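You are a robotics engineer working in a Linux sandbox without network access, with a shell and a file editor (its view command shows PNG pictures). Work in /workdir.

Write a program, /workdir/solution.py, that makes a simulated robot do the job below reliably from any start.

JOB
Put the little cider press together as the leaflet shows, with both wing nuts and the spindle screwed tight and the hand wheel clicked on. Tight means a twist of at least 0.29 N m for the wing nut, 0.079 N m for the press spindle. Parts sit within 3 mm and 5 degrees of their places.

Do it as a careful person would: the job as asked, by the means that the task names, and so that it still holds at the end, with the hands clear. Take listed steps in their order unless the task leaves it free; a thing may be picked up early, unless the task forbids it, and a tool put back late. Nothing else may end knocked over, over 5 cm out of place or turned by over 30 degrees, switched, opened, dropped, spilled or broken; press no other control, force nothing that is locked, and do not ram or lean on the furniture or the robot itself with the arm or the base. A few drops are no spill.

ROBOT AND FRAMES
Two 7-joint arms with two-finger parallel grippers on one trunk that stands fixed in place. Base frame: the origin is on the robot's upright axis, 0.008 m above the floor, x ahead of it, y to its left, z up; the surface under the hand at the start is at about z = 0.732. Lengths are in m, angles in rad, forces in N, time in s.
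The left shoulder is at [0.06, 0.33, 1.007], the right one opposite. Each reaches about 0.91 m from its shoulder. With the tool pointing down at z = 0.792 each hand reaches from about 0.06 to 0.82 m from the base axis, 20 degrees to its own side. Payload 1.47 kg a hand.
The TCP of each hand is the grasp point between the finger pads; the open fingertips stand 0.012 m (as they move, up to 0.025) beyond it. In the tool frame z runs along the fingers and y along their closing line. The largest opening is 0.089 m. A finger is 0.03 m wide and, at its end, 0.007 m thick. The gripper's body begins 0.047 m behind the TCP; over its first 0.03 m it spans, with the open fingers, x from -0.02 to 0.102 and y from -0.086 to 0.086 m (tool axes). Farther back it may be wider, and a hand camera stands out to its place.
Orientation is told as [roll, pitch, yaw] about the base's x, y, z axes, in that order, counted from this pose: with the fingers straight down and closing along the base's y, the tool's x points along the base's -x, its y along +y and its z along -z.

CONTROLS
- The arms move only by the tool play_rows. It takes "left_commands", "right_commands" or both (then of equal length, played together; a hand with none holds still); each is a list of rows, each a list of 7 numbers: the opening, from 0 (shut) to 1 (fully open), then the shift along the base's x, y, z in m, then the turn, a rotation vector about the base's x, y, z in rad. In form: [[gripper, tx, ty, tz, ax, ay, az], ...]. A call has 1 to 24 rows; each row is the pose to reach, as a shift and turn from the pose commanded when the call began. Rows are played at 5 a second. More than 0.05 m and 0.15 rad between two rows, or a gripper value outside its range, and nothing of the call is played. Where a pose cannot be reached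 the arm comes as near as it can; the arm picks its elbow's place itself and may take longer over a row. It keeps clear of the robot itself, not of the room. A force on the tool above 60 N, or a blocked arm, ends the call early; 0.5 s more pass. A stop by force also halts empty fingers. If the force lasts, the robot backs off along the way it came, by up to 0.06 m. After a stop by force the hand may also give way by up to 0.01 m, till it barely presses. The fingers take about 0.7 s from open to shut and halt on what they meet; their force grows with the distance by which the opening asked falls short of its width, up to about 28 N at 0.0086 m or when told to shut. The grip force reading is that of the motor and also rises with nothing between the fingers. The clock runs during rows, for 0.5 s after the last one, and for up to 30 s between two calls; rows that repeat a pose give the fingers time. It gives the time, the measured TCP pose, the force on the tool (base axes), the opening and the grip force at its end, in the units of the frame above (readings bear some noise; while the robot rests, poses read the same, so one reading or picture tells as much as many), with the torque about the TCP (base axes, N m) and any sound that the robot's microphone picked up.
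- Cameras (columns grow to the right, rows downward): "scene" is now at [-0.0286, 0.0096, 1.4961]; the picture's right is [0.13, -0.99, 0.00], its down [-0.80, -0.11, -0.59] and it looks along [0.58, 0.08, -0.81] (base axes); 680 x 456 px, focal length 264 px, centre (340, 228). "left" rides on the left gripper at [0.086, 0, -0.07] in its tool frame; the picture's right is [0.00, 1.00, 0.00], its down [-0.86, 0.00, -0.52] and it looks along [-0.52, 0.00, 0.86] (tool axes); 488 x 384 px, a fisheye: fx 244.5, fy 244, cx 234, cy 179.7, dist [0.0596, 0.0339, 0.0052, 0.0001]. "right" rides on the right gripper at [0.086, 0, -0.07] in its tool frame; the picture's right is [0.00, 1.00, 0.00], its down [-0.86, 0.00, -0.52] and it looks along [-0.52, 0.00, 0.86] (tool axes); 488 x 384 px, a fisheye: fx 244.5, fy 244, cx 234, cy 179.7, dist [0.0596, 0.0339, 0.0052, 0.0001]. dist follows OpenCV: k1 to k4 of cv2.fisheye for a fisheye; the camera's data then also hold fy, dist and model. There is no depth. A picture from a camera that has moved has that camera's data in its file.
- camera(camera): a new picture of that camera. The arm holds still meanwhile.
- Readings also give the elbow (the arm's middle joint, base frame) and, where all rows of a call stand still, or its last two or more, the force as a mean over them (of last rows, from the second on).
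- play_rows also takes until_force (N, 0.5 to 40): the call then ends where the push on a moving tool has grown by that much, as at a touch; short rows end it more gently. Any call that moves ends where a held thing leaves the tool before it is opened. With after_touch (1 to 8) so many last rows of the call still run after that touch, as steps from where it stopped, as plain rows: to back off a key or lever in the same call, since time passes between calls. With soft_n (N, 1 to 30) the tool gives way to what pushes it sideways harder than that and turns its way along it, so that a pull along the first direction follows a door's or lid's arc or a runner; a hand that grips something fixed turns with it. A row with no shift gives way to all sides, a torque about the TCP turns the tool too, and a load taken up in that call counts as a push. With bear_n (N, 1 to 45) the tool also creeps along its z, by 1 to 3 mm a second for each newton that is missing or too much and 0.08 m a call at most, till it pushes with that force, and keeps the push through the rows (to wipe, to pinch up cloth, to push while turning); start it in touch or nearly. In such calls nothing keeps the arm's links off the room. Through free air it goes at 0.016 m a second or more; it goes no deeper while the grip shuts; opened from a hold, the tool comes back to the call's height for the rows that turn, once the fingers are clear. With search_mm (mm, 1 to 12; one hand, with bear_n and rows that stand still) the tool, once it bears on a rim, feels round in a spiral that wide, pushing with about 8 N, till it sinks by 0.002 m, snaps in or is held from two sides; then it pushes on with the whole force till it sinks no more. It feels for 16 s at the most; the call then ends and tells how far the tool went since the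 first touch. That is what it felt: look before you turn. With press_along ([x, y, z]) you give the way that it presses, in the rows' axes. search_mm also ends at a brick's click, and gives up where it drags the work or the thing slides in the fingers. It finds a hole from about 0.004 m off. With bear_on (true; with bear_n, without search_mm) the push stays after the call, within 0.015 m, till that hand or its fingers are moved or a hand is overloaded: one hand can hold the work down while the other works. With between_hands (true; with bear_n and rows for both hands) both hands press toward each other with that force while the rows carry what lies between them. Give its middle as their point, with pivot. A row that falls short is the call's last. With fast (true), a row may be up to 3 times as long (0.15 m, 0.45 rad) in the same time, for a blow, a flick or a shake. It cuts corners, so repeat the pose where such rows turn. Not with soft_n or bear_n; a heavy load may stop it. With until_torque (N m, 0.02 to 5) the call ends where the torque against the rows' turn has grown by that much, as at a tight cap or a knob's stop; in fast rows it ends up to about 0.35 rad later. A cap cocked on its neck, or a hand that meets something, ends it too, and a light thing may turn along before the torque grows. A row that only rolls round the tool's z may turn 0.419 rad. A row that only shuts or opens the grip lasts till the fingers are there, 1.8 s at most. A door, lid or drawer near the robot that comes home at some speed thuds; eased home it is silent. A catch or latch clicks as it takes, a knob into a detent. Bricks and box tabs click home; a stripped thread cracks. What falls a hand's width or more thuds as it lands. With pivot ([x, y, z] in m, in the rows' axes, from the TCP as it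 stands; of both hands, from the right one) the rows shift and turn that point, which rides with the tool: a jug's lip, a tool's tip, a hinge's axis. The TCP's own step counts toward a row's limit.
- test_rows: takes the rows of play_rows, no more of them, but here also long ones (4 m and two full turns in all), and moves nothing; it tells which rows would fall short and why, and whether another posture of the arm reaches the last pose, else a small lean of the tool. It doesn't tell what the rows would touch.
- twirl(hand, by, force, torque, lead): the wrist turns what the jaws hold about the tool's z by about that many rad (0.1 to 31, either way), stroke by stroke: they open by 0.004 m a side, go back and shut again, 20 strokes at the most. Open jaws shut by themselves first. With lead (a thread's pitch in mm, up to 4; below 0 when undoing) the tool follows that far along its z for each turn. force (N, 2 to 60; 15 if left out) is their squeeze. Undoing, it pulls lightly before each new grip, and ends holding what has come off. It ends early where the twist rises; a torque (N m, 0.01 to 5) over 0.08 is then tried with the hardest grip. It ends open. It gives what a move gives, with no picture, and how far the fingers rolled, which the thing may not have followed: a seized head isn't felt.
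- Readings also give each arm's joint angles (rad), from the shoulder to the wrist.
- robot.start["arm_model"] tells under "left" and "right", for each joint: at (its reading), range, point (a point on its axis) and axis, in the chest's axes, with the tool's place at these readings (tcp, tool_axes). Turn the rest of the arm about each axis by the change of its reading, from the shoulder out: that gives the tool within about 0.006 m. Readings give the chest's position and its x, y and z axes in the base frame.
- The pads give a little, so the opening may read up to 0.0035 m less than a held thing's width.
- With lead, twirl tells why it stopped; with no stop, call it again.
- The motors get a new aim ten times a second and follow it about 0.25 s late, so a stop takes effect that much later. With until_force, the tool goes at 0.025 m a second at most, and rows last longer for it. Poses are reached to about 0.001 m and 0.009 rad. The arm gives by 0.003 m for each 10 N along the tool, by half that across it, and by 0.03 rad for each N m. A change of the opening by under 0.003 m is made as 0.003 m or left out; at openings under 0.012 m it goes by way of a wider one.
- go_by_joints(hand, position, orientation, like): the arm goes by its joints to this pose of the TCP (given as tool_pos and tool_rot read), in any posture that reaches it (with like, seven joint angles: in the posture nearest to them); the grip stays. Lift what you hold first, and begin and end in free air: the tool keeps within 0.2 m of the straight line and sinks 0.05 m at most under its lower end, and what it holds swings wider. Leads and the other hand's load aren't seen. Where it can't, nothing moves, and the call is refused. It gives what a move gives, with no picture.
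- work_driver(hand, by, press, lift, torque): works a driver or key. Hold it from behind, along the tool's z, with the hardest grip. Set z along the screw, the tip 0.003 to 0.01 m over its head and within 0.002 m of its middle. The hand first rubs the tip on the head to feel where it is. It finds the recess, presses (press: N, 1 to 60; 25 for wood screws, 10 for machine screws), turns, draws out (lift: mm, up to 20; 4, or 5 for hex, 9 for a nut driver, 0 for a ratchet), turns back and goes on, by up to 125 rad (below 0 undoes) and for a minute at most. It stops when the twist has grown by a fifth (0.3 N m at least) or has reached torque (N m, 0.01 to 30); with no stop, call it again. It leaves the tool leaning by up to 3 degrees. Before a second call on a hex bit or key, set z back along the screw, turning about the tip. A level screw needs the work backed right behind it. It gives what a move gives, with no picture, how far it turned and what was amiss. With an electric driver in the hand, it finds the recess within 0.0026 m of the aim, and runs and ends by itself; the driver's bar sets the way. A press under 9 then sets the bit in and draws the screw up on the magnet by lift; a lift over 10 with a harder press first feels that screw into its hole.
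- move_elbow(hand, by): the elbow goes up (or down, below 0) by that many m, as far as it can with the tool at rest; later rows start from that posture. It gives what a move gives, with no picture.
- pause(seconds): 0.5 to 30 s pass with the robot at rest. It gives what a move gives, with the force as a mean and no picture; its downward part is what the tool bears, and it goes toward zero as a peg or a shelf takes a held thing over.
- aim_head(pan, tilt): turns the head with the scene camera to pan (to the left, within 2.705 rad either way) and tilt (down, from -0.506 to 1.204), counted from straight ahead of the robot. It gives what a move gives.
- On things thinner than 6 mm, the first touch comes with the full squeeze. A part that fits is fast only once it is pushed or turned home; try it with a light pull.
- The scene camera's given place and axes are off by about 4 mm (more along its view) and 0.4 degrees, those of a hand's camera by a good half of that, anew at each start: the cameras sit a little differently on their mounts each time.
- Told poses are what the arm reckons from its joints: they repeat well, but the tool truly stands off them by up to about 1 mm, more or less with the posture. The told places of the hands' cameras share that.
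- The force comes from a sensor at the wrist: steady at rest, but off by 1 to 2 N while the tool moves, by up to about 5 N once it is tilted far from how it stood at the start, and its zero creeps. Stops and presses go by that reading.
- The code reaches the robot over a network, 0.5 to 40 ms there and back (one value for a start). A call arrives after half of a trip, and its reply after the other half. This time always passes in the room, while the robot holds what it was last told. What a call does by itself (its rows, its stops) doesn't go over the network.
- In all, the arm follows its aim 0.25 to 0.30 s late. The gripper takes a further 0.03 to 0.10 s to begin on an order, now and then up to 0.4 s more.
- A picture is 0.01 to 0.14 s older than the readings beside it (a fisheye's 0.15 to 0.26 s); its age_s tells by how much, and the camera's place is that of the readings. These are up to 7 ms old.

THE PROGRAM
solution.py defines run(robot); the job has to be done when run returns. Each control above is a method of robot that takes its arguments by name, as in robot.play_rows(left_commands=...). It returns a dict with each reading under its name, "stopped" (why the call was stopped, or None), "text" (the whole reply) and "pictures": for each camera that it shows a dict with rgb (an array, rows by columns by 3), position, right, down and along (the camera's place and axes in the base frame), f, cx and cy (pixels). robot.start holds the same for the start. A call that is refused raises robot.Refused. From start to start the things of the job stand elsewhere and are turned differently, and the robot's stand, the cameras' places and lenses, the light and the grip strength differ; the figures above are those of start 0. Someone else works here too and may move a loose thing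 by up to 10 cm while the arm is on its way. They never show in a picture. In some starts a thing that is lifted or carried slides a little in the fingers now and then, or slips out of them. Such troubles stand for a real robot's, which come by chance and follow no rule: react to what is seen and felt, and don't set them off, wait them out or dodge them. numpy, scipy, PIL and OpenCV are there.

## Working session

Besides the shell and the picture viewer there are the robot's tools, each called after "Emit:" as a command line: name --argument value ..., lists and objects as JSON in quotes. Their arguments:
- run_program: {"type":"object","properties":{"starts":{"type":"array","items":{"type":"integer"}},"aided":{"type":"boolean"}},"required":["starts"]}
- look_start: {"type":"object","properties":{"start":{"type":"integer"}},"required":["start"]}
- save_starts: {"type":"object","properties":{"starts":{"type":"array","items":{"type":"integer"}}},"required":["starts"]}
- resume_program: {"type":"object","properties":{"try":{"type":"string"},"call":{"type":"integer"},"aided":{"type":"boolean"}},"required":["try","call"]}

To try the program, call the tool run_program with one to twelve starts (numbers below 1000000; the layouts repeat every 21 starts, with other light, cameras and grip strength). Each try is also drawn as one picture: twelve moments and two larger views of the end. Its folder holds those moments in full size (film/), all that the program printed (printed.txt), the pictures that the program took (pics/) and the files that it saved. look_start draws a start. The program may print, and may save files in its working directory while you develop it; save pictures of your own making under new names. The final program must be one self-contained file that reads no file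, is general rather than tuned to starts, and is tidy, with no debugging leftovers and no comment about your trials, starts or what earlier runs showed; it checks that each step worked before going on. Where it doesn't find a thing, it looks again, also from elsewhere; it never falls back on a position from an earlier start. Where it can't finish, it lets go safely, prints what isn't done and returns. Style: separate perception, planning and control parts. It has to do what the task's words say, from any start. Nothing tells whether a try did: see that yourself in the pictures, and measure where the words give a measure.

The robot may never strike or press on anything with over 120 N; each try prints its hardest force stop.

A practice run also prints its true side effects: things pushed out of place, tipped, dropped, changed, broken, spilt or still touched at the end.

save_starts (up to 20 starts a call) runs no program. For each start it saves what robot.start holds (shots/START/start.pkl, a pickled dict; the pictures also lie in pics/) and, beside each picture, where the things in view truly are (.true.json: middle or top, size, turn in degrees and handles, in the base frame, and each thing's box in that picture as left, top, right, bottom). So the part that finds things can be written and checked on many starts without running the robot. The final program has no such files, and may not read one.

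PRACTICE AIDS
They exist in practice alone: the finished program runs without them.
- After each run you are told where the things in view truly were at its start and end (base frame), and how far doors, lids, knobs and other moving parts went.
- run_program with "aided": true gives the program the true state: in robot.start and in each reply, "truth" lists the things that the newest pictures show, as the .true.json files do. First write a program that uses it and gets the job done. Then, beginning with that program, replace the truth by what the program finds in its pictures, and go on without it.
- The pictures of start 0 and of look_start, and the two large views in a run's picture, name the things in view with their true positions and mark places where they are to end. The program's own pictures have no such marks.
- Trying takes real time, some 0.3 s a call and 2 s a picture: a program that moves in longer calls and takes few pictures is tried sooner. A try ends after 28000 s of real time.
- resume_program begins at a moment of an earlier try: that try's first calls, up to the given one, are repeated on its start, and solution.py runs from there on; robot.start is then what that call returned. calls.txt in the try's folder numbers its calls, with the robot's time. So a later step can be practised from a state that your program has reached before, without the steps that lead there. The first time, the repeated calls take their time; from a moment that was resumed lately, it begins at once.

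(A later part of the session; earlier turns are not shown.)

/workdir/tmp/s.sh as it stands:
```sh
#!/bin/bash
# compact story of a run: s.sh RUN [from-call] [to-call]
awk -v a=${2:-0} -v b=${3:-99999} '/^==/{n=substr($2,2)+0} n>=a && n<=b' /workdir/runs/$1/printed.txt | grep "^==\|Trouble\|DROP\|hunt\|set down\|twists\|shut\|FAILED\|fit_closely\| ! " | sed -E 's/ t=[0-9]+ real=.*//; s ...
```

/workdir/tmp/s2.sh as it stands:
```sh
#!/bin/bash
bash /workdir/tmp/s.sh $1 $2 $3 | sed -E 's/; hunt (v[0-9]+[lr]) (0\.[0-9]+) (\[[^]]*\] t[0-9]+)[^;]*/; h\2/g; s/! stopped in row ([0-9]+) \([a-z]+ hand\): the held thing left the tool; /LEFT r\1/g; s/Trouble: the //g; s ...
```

Emit:
run_program --starts '[105,107,116,117]' --aided true

```text
start 105: the program ran to its end; ended at 1237 s after 641 calls; force stops 0; side effects: none; picture: runs/043_start105/film.png
truly, at the start (base frame, m): press pan middle [0.57, 0.1, 0.838], turned -85.0 degrees; oak stave middle [0.651, 0.557, 0.792], turned -95.0 degrees; oak stave middle [0.707, 0.552, 0.792], turned -95.0 degrees; oak stave middle [0.647, 0.515, 0.792], turned -95.0 degrees; oak stave middle [0.703, 0.51, 0.792], turned -95.0 degrees; oak stave middle [0.644, 0.473, 0.792], turned -95.0 degrees; oak stave middle [0.699, 0.468, 0.792], turned -95.0 degrees; oak stave middle [0.64, 0.432, 0.792], turned -95.0 degrees; oak stave middle [0.696, 0.426, 0.792], turned -95.0 degrees; oak stave middle [0.636, 0.39, 0.792], turned -95.0 degrees; oak stave middle [0.692, 0.385, 0.792], turned -95.0 degrees; oak stave middle [0.632, 0.348, 0.792], turned -95.0 degrees; oak stave middle [0.688, 0.343, 0.792], turned -95.0 degrees; drain plate middle [0.441, 0.566, 0.742], turned 25.0 degrees; basket hoop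 middle [0.328, 0.343, 0.742], turned 34.0 degrees; press ram middle [0.634, -0.101, 0.791], turned -87.0 degrees
truly, at the end (base frame, m): press pan middle [0.502, 0.074, 0.838], turned -87.0 degrees; oak stave middle [0.651, 0.557, 0.792], turned -95.0 degrees; oak stave middle [0.707, 0.552, 0.792], turned -95.0 degrees; oak stave middle [0.647, 0.515, 0.792], turned -95.0 degrees; oak stave middle [0.703, 0.51, 0.792], turned -95.0 degrees; oak stave middle [0.644, 0.473, 0.792], turned -95.0 degrees; oak stave middle [0.699, 0.468, 0.792], turned -95.0 degrees; oak stave middle [0.64, 0.432, 0.792], turned -95.0 degrees; oak stave middle [0.696, 0.426, 0.792], turned -95.0 degrees; oak stave middle [0.636, 0.39, 0.792], turned -95.0 degrees; oak stave middle [0.692, 0.385, 0.792], turned -95.0 degrees; oak stave middle [0.632, 0.348, 0.792], turned -95.0 degrees; oak stave middle [0.688, 0.343, 0.792], turned -95.0 degrees; basket hoop middle [0.42, 0.45, 0.742], turned 35.0 degrees; press ram middle [0.513, 0.075, 0.827], turned -84.0 degrees; press crossbar middle [0.513, 0.075, 0.921], turned 93.0 degrees
[ 0.6 69.  31. ] d [ 0.5  0.5 -0.9] [-1.  -0.3 -0.1]
   #636 lower 4N left 1.0 dxy [ 0.4 -0.2] F [ 0.  -0.4 -1.2]
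   #638 set down at [420.  450.  731.7]
FINAL [] 0 hoop [-379.8  -73.7   10. ] 0 ram [-0.4 -0.5 95. ] 0 crossbar [ -0.4  -0.5 189. ] 0
..........................................................................................................................................................................................................................................................................................................................................................................................................................................................................................................................................................................................................................................................................................................................................................................................................................................................................................................................................................................................................................................................................................................................................................................................................................................................................................................................................................................................................................................................................................................................................................................................................................................................................................................................................................................................................................................................................................................................................................................................................................................................................................................................................................................................................................................................................................................................................

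start 107: the program ran to its end; ended at 1974 s after 984 calls; force stops 0; side effects: none; picture: runs/043_start107/film.png
truly, at the start (base frame, m): press pan middle [0.628, 0.007, 0.848], turned -83.0 degrees; oak stave middle [0.672, 0.403, 0.802], turned -85.0 degrees; oak stave middle [0.727, 0.407, 0.802], turned -85.0 degrees; oak stave middle [0.675, 0.361, 0.802], turned -85.0 degrees; oak stave middle [0.731, 0.365, 0.802], turned -85.0 degrees; oak stave middle [0.679, 0.319, 0.802], turned -85.0 degrees; oak stave middle [0.734, 0.324, 0.802], turned -85.0 degrees; oak stave middle [0.682, 0.277, 0.802], turned -85.0 degrees; oak stave middle [0.738, 0.282, 0.802], turned -85.0 degrees; oak stave middle [0.685, 0.235, 0.802], turned -85.0 degrees; oak stave middle [0.741, 0.24, 0.802], turned -85.0 degrees; oak stave middle [0.689, 0.193, 0.802], turned -85.0 degrees; oak stave middle [0.745, 0.198, 0.802], turned -85.0 degrees; drain plate middle [0.456, 0.429, 0.752], turned 179.0 degrees; basket hoop middle [0.502, 0.236, 0.752], turned 83.0 degrees; press ram middle [0.674, -0.19, 0.801], turned -177.0 degrees
truly, at the end (base frame, m): press pan middle [0.495, 0.016, 0.848], turned -84.0 degrees; oak stave middle [0.672, 0.403, 0.802], turned -85.0 degrees; oak stave middle [0.727, 0.407, 0.802], turned -85.0 degrees; oak stave middle [0.675, 0.361, 0.802], turned -85.0 degrees; oak stave middle [0.731, 0.365, 0.802], turned -85.0 degrees; oak stave middle [0.679, 0.319, 0.802], turned -85.0 degrees; oak stave middle [0.734, 0.324, 0.802], turned -85.0 degrees; oak stave middle [0.682, 0.277, 0.802], turned -85.0 degrees; oak stave middle [0.738, 0.282, 0.802], turned -85.0 degrees; oak stave middle [0.685, 0.235, 0.802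], turned -85.0 degrees; oak stave middle [0.741, 0.24, 0.802], turned -85.0 degrees; oak stave middle [0.689, 0.193, 0.802], turned -85.0 degrees; oak stave middle [0.745, 0.198, 0.802], turned -85.0 degrees; drain plate middle [0.506, 0.018, 0.782], turned 140.0 degrees; basket hoop middle [0.392, 0.239, 0.752], turned 37.0 degrees; press ram middle [0.505, 0.018, 0.837], turned -171.0 degrees
71 at [-0.7 69.1 30. ] d [-1.1  0.3 -0.9] [-1.  -0.4  0.1]
   #978 lower 4N left 0.8 dxy [ 1.3 -0.8] F [ 0.3 -0.9 -1.9]
   #980 set down at [390.  240.  741.6]
FINAL [] 0 plate [-0.8 -0.4 40. ] 0 hoop [-232.5  -90.6   10. ] 0 ram [-0.9 -1.3 95. ] 0
........................................................................................................................................................................................................................................................................................................................................................................................................................................................................................................................................................................................................................................................................................................................................................................................................................................................................................................................................................................................................................................................................................................................................................................................................................................................................................................................................................................................................................................................................................................................................................................................................................................................................................................................................................................................................................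..................................................................................................................................................................................................................................................................................................................................................................................................................................................................................................................

start 116: the program ran to its end; ended at 1211 s after 634 calls; force stops 0; side effects: none; picture: runs/043_start116/film.png
truly, at the start (base frame, m): press pan middle [0.672, 0.052, 0.856], turned -91.0 degrees; oak stave middle [0.64, 0.467, 0.81], turned -74.0 degrees; oak stave middle [0.694, 0.482, 0.81], turned -74.0 degrees; oak stave middle [0.651, 0.426, 0.81], turned -74.0 degrees; oak stave middle [0.705, 0.442, 0.81], turned -74.0 degrees; oak stave middle [0.663, 0.386, 0.81], turned -74.0 degrees; oak stave middle [0.717, 0.401, 0.81], turned -74.0 degrees; oak stave middle [0.675, 0.346, 0.81], turned -74.0 degrees; oak stave middle [0.728, 0.361, 0.81], turned -74.0 degrees; oak stave middle [0.686, 0.305, 0.81], turned -74.0 degrees; oak stave middle [0.74, 0.321, 0.81], turned -74.0 degrees; oak stave middle [0.698, 0.265, 0.81], turned -74.0 degrees; oak stave middle [0.751, 0.28, 0.81], turned -74.0 degrees; drain plate middle [0.478, 0.49, 0.76], turned -110.0 degrees; basket hoop middle [0.492, 0.288, 0.76], turned -8.0 degrees; press ram middle [0.677, -0.172, 0.809], turned -84.0 degrees
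truly, at the end (base frame, m): press pan middle [0.453, 0.046, 0.856], turned -91.0 degrees; oak stave middle [0.64, 0.467, 0.81], turned -74.0 degrees; oak stave middle [0.694, 0.482, 0.81], turned -74.0 degrees; oak stave middle [0.651, 0.426, 0.81], turned -74.0 degrees; oak stave middle [0.705, 0.442, 0.81], turned -74.0 degrees; oak stave middle [0.663, 0.386, 0.81], turned -74.0 degrees; oak stave middle [0.717, 0.401, 0.81], turned -74.0 degrees; oak stave middle [0.675, 0.346, 0.81], turned -74.0 degrees; oak stave middle [0.728, 0.361, 0.81], turned -74.0 degrees; oak stave middle [0.686, 0.305, 0.81], turned -74.0 degrees; oak stave middle [0.74, 0.321, 0.81], turned -74.0 degrees; oak stave middle [0.698, 0.265, 0.81], turned -74.0 degrees; oak stave middle [0.751, 0.28, 0.81], turned -74.0 degrees; basket hoop middle [0.45, 0.3, 0.76], turned 2.0 degrees; press ram middle [0.465, 0.045, 0.845], turned -85.0 degrees; press crossbar middle [0.464, 0.045, 0.939], turned -91.0 degrees
t [-0.5 69.1 31.3] d [-0.5  0.7 -0.7] [-0.6 -0.7  0. ]
   #629 lower 4N left 0.9 dxy [0.2 0.3] F [ 0.4 -0.1 -0.4]
   #631 set down at [450.  300.  749.5]
FINAL [] 0 hoop [-253.9  -18.9   10. ] 0 ram [ 0.8  0.5 95. ] 0 crossbar [  0.8  -0.5 189. ] 0
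..........................................................................................................................................................................................................................................................................................................................................................................................................................................................................................................................................................................................................................................................................................................................................................................................................................................................................................................................................................................................................................................................................................................................................................................................................................................................................................................................................................................................................................................................................................................................................................................................................................................................................................................................................................................................................................................................................................................................................................................................................................................................................................................................................................................................................................................................................................................................................

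start 117: the program ran to its end; ended at 894 s after 411 calls; force stops 0; side effects: none; picture: runs/043_start117/film.png
truly, at the start (base frame, m): press pan middle [0.683, 0.095, 0.842], turned -83.0 degrees; oak stave middle [0.688, 0.487, 0.796], turned -81.0 degrees; oak stave middle [0.743, 0.495, 0.796], turned -81.0 degrees; oak stave middle [0.695, 0.445, 0.796], turned -81.0 degrees; oak stave middle [0.75, 0.454, 0.796], turned -81.0 degrees; oak stave middle [0.701, 0.404, 0.796], turned -81.0 degrees; oak stave middle [0.757, 0.413, 0.796], turned -81.0 degrees; oak stave middle [0.708, 0.362, 0.796], turned -81.0 degrees; oak stave middle [0.763, 0.371, 0.796], turned -81.0 degrees; oak stave middle [0.715, 0.321, 0.796], turned -81.0 degrees; oak stave middle [0.77, 0.33, 0.796], turned -81.0 degrees; oak stave middle [0.721, 0.279, 0.796], turned -81.0 degrees; oak stave middle [0.777, 0.288, 0.796], turned -81.0 degrees; drain plate middle [0.475, 0.541, 0.746], turned -10.0 degrees; basket hoop middle [0.557, 0.365, 0.747], turned -78.0 degrees; press ram middle [0.715, -0.108, 0.795], turned -76.0 degrees
truly, at the end (base frame, m): press pan middle [0.452, 0.06, 0.842], turned -86.0 degrees; oak stave middle [0.688, 0.487, 0.796], turned -81.0 degrees; oak stave middle [0.743, 0.495, 0.796], turned -81.0 degrees; oak stave middle [0.695, 0.445, 0.796], turned -81.0 degrees; oak stave middle [0.75, 0.454, 0.796], turned -81.0 degrees; oak stave middle [0.701, 0.404, 0.796], turned -81.0 degrees; oak stave middle [0.757, 0.413, 0.796], turned -81.0 degrees; oak stave middle [0.708, 0.362, 0.796], turned -81.0 degrees; oak stave middle [0.763, 0.371, 0.796], turned -81.0 degrees; oak stave middle [0.715, 0.321, 0.796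], turned -81.0 degrees; oak stave middle [0.77, 0.33, 0.796], turned -81.0 degrees; oak stave middle [0.721, 0.279, 0.796], turned -81.0 degrees; oak stave middle [0.777, 0.288, 0.796], turned -81.0 degrees; basket hoop middle [0.48, 0.36, 0.747], turned -122.0 degrees; press ram middle [0.463, 0.061, 0.831], turned -72.0 degrees; press crossbar middle [0.434, -0.316, 0.751], turned 52.0 degrees
162 at [ 0.6 69.  32.4] d [0.6 0.6 0. ] [-0.2 -0.4 -0.1]
   #406 lower 4N left 0.8 dxy [0.2 0.4] F [0.  0.  0.3]
   #408 set down at [480.  360.  736.2]
FINAL [] 0 hoop [-297.3   37.4   11. ] 0 ram [-0.2 -0.5 95. ] 0 crossbar [373.8 -55.7  15. ] 90
.......................................................................................................................................................................................................................................................................................................................................................................................................................................................................................................................................................................................................................................................................................................................................................................................................................................................................................................................................................................................................................................................................................................................................................................................................................................................................................................................................................................................................................................................................................................................................................................................................................................................................................................................................................................................................................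...................................................................................................................................................................................................................................................................................................................................................................................................................................................................................................................
```

```bash
cd /workdir && for r in 105 107 116 117; do echo "--- $r"; n=$(grep -m1 "mounting the beam" runs/043_start$r/printed.txt | awk '{print substr($2,2)}'); bash tmp/s2.sh 043_start$r $n | grep -v "nut" | cut -c1-420; done; awk '/flip hoop/{p=1} p' runs/043_start105/printed.txt | cut -c1-150 | head -20
```

```text
--- 105

== #124 beam; v0126r 0.81 [383.4 -213.7 734.3]; #137 shut 30.1/9
== #152 spindle; v0156r 0.43 [431.6 -92.1 746.5]; #168 shut 28.8/9
== #182 screwing the spindle tight; twists S.. 49 47 45/0.2
== #247 flip wheel; v0251r 0.70 [713.2 -365.2 732.5]; #264 shut 56.0/2; #270 shut 56.3/91; #288 down [510 360 731.7]; v0292l 0.58 [510.4 360.2 734.3]
== #297 wheel; #305 shut 56.0/16;wheel does not go in.; #423 down [510 330 731.7]
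== #423 wheel; v0427l 0.62 [510.5 329.8 733.7]; #438 shut 56.0/2;wheel does not go in.;FAILED mounting the wheel; #557 down [480 300 731.7]
== #557 flip hoop; v0560l 0.86 [328.5 343.4 731.9]; #574 shut 15.4/0; #582 shut 4.8/90;right hand did not get hold of the hoop.; #591 down [420 450 731.7]
== #591 flip hoop; v0607l 0.84 [421.9 449.4 731.8]; #622 shut 14.7/0; #629 shut 4.8/91;right hand did not get hold of the hoop.; #638 down [420 450 731.7]
--- 107

== #139 beam; v0141r 0.77 [512.9 -328.5 742.6]; #150 shut 30.0/0
== #494 spindle; v0500r 0.39 [686.8 -522.3 757.6]; #518 shut 28.3/9
== #538 screwing the spindle tight; twists S.. 8 7 7 33 97/0.4
== #609 flip wheel; v0613r 0.63 [872 -246.2 742.4]; #627 shut 55.7/40; #636 shut 55.7/89; #647 down [480 390 741.6]; v0651l 0.65 [480.3 390.4 743.8]
== #655 wheel; #663 shut 55.7/2;wheel does not go in.; #787 down [480 390 741.6]
== #787 wheel; v0791l 0.66 [479.5 389.2 743.5]; #802 shut 55.7/16;wheel does not go in.;FAILED mounting the wheel; #917 down [480 390 741.6]
== #917 flip hoop; v0920l 0.88 [501.5 236.6 742.2]; #929 shut 14.3/0; #938 shut 4.5/91;right hand did not get hold of the hoop.; #947 down [360 240 741.6]
== #947 flip hoop; v0951l 0.84 [360.3 239.3 741.9]; #964 shut 14.3/1; #971 shut 4.5/91;right hand did not get hold of the hoop.; #980 down [390 240 741.6]
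--- 116

== #152 beam; v0154r 0.72 [580.5 -271.8 750.5]; #163 shut 30.0/0
== #180 spindle; v0184r 0.49 [820.9 -354.6 763.7]; #195 shut 28.8/17
== #211 screwing the spindle tight; twists S.. 8 7 10 11 10 10 10 23 77/0.4
== #280 flip wheel; v0284r 0.44 [782.4 -125.2 748 ]; #298 shut 55.6/16; #307 shut 55.6/91; #320 down [480 450 749.5]; v0324l 0.53 [480.2 450.2 751.8]
== #329 wheel; #336 shut 55.2/12;wheel does not go in.; #456 down [480 450 749.5]
== #456 wheel; v0460l 0.49 [479.8 449.9 751.3]; #472 shut 55.9/12;wheel does not go in.;FAILED mounting the wheel; #582 down [480 450 749.5]
== #582 flip hoop; v0585l 0.90 [492.3 288.6 750.3];hoop is not where it was.
== #592 flip hoop; h0.84; h0.84; v0601l 0.82 [538.5 245.4 749.8]; #615 shut 15.6/1; #622 shut 4.8/91;right hand did not get hold of the hoop.; #631 down [450 300 749.5]
--- 117

== #144 beam; v0146r 0.72 [550 -190 737]; #155 shut 30.1/0; #157  thud; #157 r LEFT r7;beam has slipped.
== #158 beam; h0.79; h0.81; v0167r 0.60 [535.3 -193.6 752.9]; #186 shut 17.8/17; #198 down [390 420 748.8]; v0201l 0.14 [397.3 422.6 736 ]; h0.81; h0.80; v0218l 0.67 [367.4 442 751.7]; #235 shut 17.8/17; #243 down [420 450 748.3]; v0247l 0.15 [416.4 454.5 736.7]; h0.82; h0.82; v0260l 0.67 [444.5 431.1 750.9]; #275 shut 17.8/43; #284 down [450 -330 748.3]; v0293r 0.19 [451.4 -330.3 736.4]; h0.76; h0.79; v0321r 0.68 [4
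== #339 flip hoop; v0345l 0.93 [557.6 365.3 736.5]; #360 shut 14.0/0; #367 shut 4.9/91;right hand did not get hold of the hoop.; #378 down [480 360 736.2]
== #378 flip hoop; v0382l 0.81 [480.3 360.2 736.5]; #392 shut 14.0/0; #399 shut 4.9/91;right hand did not get hold of the hoop.; #408 down [480 360 736.2]
== #557 flip hoop
   fit_closely hoop v0560l v0563l sup 0.86 n 476 at [328.5 343.4 731.9] d [ 0.1  0.9 -0.7] [0. 0. 0.]
   #566 elbow l 0.03
   fit_resting hoop v0571l sup 0.68 n 232 at [327.4 342.6 732.5] d [-1.1 -0.8  0.6] [0. 0. 0.]
   #573 lower 5N left -0.0 dxy [-0.2  0.1] F [-0.2 -0.3  0.9]
   #574 shut 15.4 F [-0.7 -0.2  3. ] tilt 0
   #577 elbow l -0.16
   fit_held  v0579l sup 0.64 n 159 at [ 0.2 69.  31.9] d [ 0.1  0.4 -0.1] [-0.3 -0.1 -0. ]
   #582 shut 4.8 F [1.6 0.6 6.5] tilt 90
Trouble: the right hand did not get hold of the hoop.
   fit_held  v0588l sup 0.56 n 154 at [-0. 69. 31.] d [-0.2  0.4 -1. ] [-1.1 -0.3  0. ]
   #589 lower 4N left 0.6 dxy [0.5 0.1] F [ 0.2 -0.2 -1.1]
   #591 set down at [420.  450.  731.7]
== #591 flip hoop
   #597 elbow r 0.22
   #604 elbow l -0.53
   #613 elbow l -0.57
   fit_closely hoop v0607l v0615l sup 0.84 n 478 at [421.9 449.4 731.8] d [ 1.5 -0.6  0.5] [-0. -0. -0.]
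   fit_resting hoop v0619l sup 0.70 n 230 at [421.3 449.5 732.5] d [-0.5  0.1  0.7] [ 0.  0. -0.]
   #621 lower 5N left 0.2 dxy [ 0.6 -0.2] F [0.  0.  0.6]
```

```bash
cd /workdir && wc -l src/*.py && ls runs | tail -8
```

```text
   148 src/10_geometry.py
   149 src/20_shapes.py
   141 src/30_models.py
   131 src/35_kinds.py
    84 src/40_view.py
    90 src/45_fit.py
   223 src/50_search.py
   140 src/52_hunt.py
    91 src/60_kinematics.py
   129 src/62_routes.py
   105 src/64_layout.py
   351 src/66_grasps.py
   124 src/70_control.py
   332 src/72_hand.py
   119 src/78_lookout.py
   224 src/80_job.py
  2581 total
042_start113
042_start126
042_start127
042_start128
043_start105
043_start107
043_start116
043_start117
```

```bash
cd /workdir && cat src/80_job.py
```

```text
# ======================================================================================
# The job
# ======================================================================================

class Job(Crew):
    """The steps of the leaflet."""

    def __init__(self, robot):
        super().__init__(robot)
        self.unconfirmed = None
        self.drags = 0

    def draw_pan_near(self):
        """Draws the pan to where both arms reach all of it, clearing its track first."""
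        layout = self.layout
        place, track, blockers = plan_pan_place(layout, [hand.kinematics.shoulder for hand in self.hands.values()])
        for thing in blockers:
            self.lay_aside(thing, [track])
        plans = {side: plan_drag(layout, hand.kinematics, place) for side, hand in self.hands.items()}
        side = max(plans, key=lambda side: plans[side][0])
        if norm(place - layout.pan) > 0 and plans[side][0] > -9 and self.drags < 3:
            self.drags += 1
            self.hand(side).drag_pan(*plans[side][1:], place)
        self.gauge()

    def plan(self, thing, options, places_for, depth):
        """A hand and its plan to bring the thing with one of the grasps to one of the places for its shoulder, or None."""
        for side in self.sides_for(thing.position):
            kinematics = self.hands[side].kinematics
            plan = plan_transfer(self.layout, kinematics, thing, options, places_for(kinematics.shoulder), depth)
            if plan:
                return self.hand(side), plan
        return None, None

    def relocate(self, thing, keep_clear):
        """Lays the thing onto a free place, the right way up if it can; tells whether a hand could take it."""
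        self.locate(thing)
        for options, rest in ways_to_move(thing):
            places_for = functools.partial(spare_places, self.layout, thing, rest, keep_clear)
            hand, plan = self.plan(thing, options, places_for, 0.01)
            if plan:
                hand.pick(thing, plan.grasp)
                hand.set_down(plan.place)
                return True
        return False

    def lay_aside(self, thing, keep_clear=()):
        """Lays the thing onto a free place; neighbours that keep the fingers from it go first."""
        if not self.relocate(thing, keep_clear) and not any(
                self.relocate(other, keep_clear) and self.relocate(thing, keep_clear)
                for other in neighbours(self.layout, thing)):
            thing.lost = True
            raise Surprise(f"the {thing.name} cannot be taken")

    def turn_over(self, thing):
        """Passes a part from one hand to the other, which lays it down with its other side up."""
        giver, place = self.fetch(thing, meeting_places, 0)
        giver.travel(place @ inverse(thing.frame))
        giver.check_hold()
        taker = self.hands[other_side(giver.side)]
        taker.take_over(giver)
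        self.put_back(self.hand(taker.side))

    def part_for(self, seat):
        """The part that is meant for the seat: the nearest of its kind when the seat's turn comes."""
        shoulders = [hand.kinematics.shoulder for hand in self.hands.values()]
        thing = min(self.layout.named(seat.name), key=lambda thing: (
            thing.seat is not seat, min(norm(thing.position - shoulder) for shoulder in shoulders)))
        thing.seat = seat
        return thing

    def fetch(self, thing, places_for, depth):
        """Takes the part; returns the hand and the one of its places to which it can bring the part."""
        for _ in range(4):
            self.locate(thing)
            hand, plan = self.plan(thing, grasps(thing), places_for, depth)
            if plan:
                hand.pick(thing, plan.grasp)
                return hand, plan.place
            self.lay_aside(thing)
        raise Trouble(f"the {thing.name} cannot be brought to its place")

    def mount(self, seat):
        """Sets a part into its seat and sees that it sits there."""
        layout, thing = self.layout, self.part_for(seat)
        if thing is not self.unconfirmed:
            if layout.leaning_staves() and norm(thing.middle[:2] - layout.pan[:2, 3]) < 0.03:
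                self.lay_aside(thing)
                self.right_staves()
            hand, place = self.fetch(thing, lambda _: [layout.pan @ place for place in seat.places], seat.depth)
            for listener in self.hands.values():
                listener.sounds = ""
            hand.insert(seat, inverse(layout.pan) @ place)
            self.unconfirmed = hand.release()
        self.confirm(thing)

    def confirm(self, thing):
        """Looks whether the part that was just let go sits in its seat, and how the staves stand."""
        layout, seat = self.layout, thing.seat
        views = self.working.look_at(thing.middle, 0.2, 2)
        layout.follow_pan(views, (thing.shape, thing.frame))
        self.unconfirmed = None
        home = flat((layout.pan @ seat.frame)[:3, 3], heading(thing.frame[:3, 0]))
        fit = layout.fit_in_seat(views, thing, home, thing.frame)
        if not is_seated(fit, home, seat):
            thing.frame, thing.lost = fit.frame, fit.support < 0.3
            layout.follow_staves(views)
            raise Trouble(f"the {thing.name} does not sit in its place")
        layout.note_mounted(thing, fit.frame)
        if thing.name in BASKET:
            layout.follow_staves(views)

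    def right_staves(self):
        """Stands up the staves that lean in their slots, as far as the fingers get at them."""
        layout = self.layout
        for _ in range(3):
            plans = [(side, plan_righting(layout, hand.kinematics, stave), stave)
                     for side, hand in self.hands.items() for stave in layout.leaning_staves()]
            righted = []
            for side, grasp, stave in plans:
                if grasp and stave not in righted:
                    self.hand(side).enclose(grasp)
                    stave.frame = stave.seat.frame
                    righted.append(stave)
            if not righted:
                return
            views = self.working.look_at(carry(layout.pan, righted[-1].middle), 0.22, 3)
            layout.follow_pan(views)
            layout.follow_staves(views)

    def screw_tight(self):
        """Screws the part that was mounted last down onto the beam."""
        layout, part = self.layout, self.layout.mounted[-1]
        thread, foot = THREADS[part.name], shift(*part.seat.frame[:2, 3], BEAM_TOP)

        def turning(hand):
            return plan_turning(hand.kinematics, layout.pan @ foot @ turn(Z, heading(part.frame[:3, 0])), thread)

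        if part is not self.unconfirmed:
            hand = max(self.hands.values(), key=lambda hand: turning(hand)[1] + 0.15 * (hand is self.working))
            self.hand(hand.side).travel(raised(turning(hand)[0], HOVER + 0.005), thread.opening)
            layout.follow_screw([hand.look()], part, foot)
            tool = turning(hand)[0]
            hand.travel(raised(tool, HOVER))
            hand.screw_tight(part, tool)
            self.unconfirmed = part
        layout.follow_screw(self.working.look_at((layout.pan @ foot)[:3, 3], 0.18, 2), part, foot)
        self.unconfirmed = None
        if part.position[2] > BEAM_TOP + 2.5 * MM:
            raise Trouble(f"the {part.name} is tight but not down on the beam")
        part.frame = foot @ turn(Z, heading(part.frame[:3, 0]))

    def click_wheel_on(self):
        """Presses the wheel home, unless it has clicked as it was set on."""
        layout, wheel = self.layout, self.layout.mounted[-1]
        if not any(hand.has_clicked() for hand in self.hands.values()):
            hand = self.hand("right")
            hand.press_on(carry(layout.pan @ wheel.frame, Z * WHEEL_HUB), (15, 25, 35, 45, 45, 45))
            if not hand.has_clicked():
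                raise Trouble("the wheel does not click on")

    def steps(self):
        yield "looking the table over", self.survey
        yield "drawing the pan near", self.draw_pan_near
        for seat in SEATS:
            yield f"mounting the {seat.name}", functools.partial(self.mount, seat)
            if seat.name in BASKET:
                yield "standing the staves upright", self.right_staves
            if seat.name in THREADS:
                yield f"screwing the {seat.name} tight", self.screw_tight
        yield "clicking the wheel on", self.click_wheel_on

    def put_back(self, hand):
        """Lays the hand's load onto a free place or, if it gets to none, back where it was taken."""
        load, layout = hand.load, self.layout
        places = spare_places(layout, load, load.kind.rest, (), hand.kinematics.shoulder) + [hand.taken_from]
        tools = [place @ inverse(load.frame) for place in places]
        scores = rate_places(layout.relief(), hand.kinematics, tools, [hand.grasp.release] * len(tools), 0.01)
        for best in np.argsort(-scores[:-1]):
            if scores[best] > -9 and hand.can_reach(raised(tools[best], 0.02)):
                return hand.set_down(places[best])
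        return hand.set_down(places[-1])

    def recover(self, trouble):
        """Empties the hands and, after a surprise, looks again at everything."""
        for hand in self.hands.values():
            if lowest(hand.pose, hand.points()) < self.layout.table + 0.25:
                hand.rise(HOVER)
            if hand.load is not None:
                self.put_back(hand)
        if isinstance(trouble, Surprise) and self.layout.things:
            self.take_stock()

    def persist(self, step, attempts=10):
        """Does a step, trying again after a trouble; tells whether it is done."""
        trouble = None
        for _ in range(attempts):
            try:
                if trouble is not None:
                    self.recover(trouble)
                step()
                return True
            except Trouble as new_trouble:
                print(f"Trouble: {new_trouble}.")
                trouble = new_trouble
        return False

    def withdraw(self):
        self.recover(None)
        for hand in self.hands.values():
            hand.park()


def run(robot):
    job = Job(robot)
    steps = list(job.steps())
    while steps and job.persist(steps[0][1]):
        steps.pop(0)
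    if not job.persist(job.withdraw):
        print("The hands could not be withdrawn.")
    if steps:
        print("Not done: " + "; ".join(dict.fromkeys(label for label, _ in steps)) + ".")
    else:
        print("The cider press is put together.")
```

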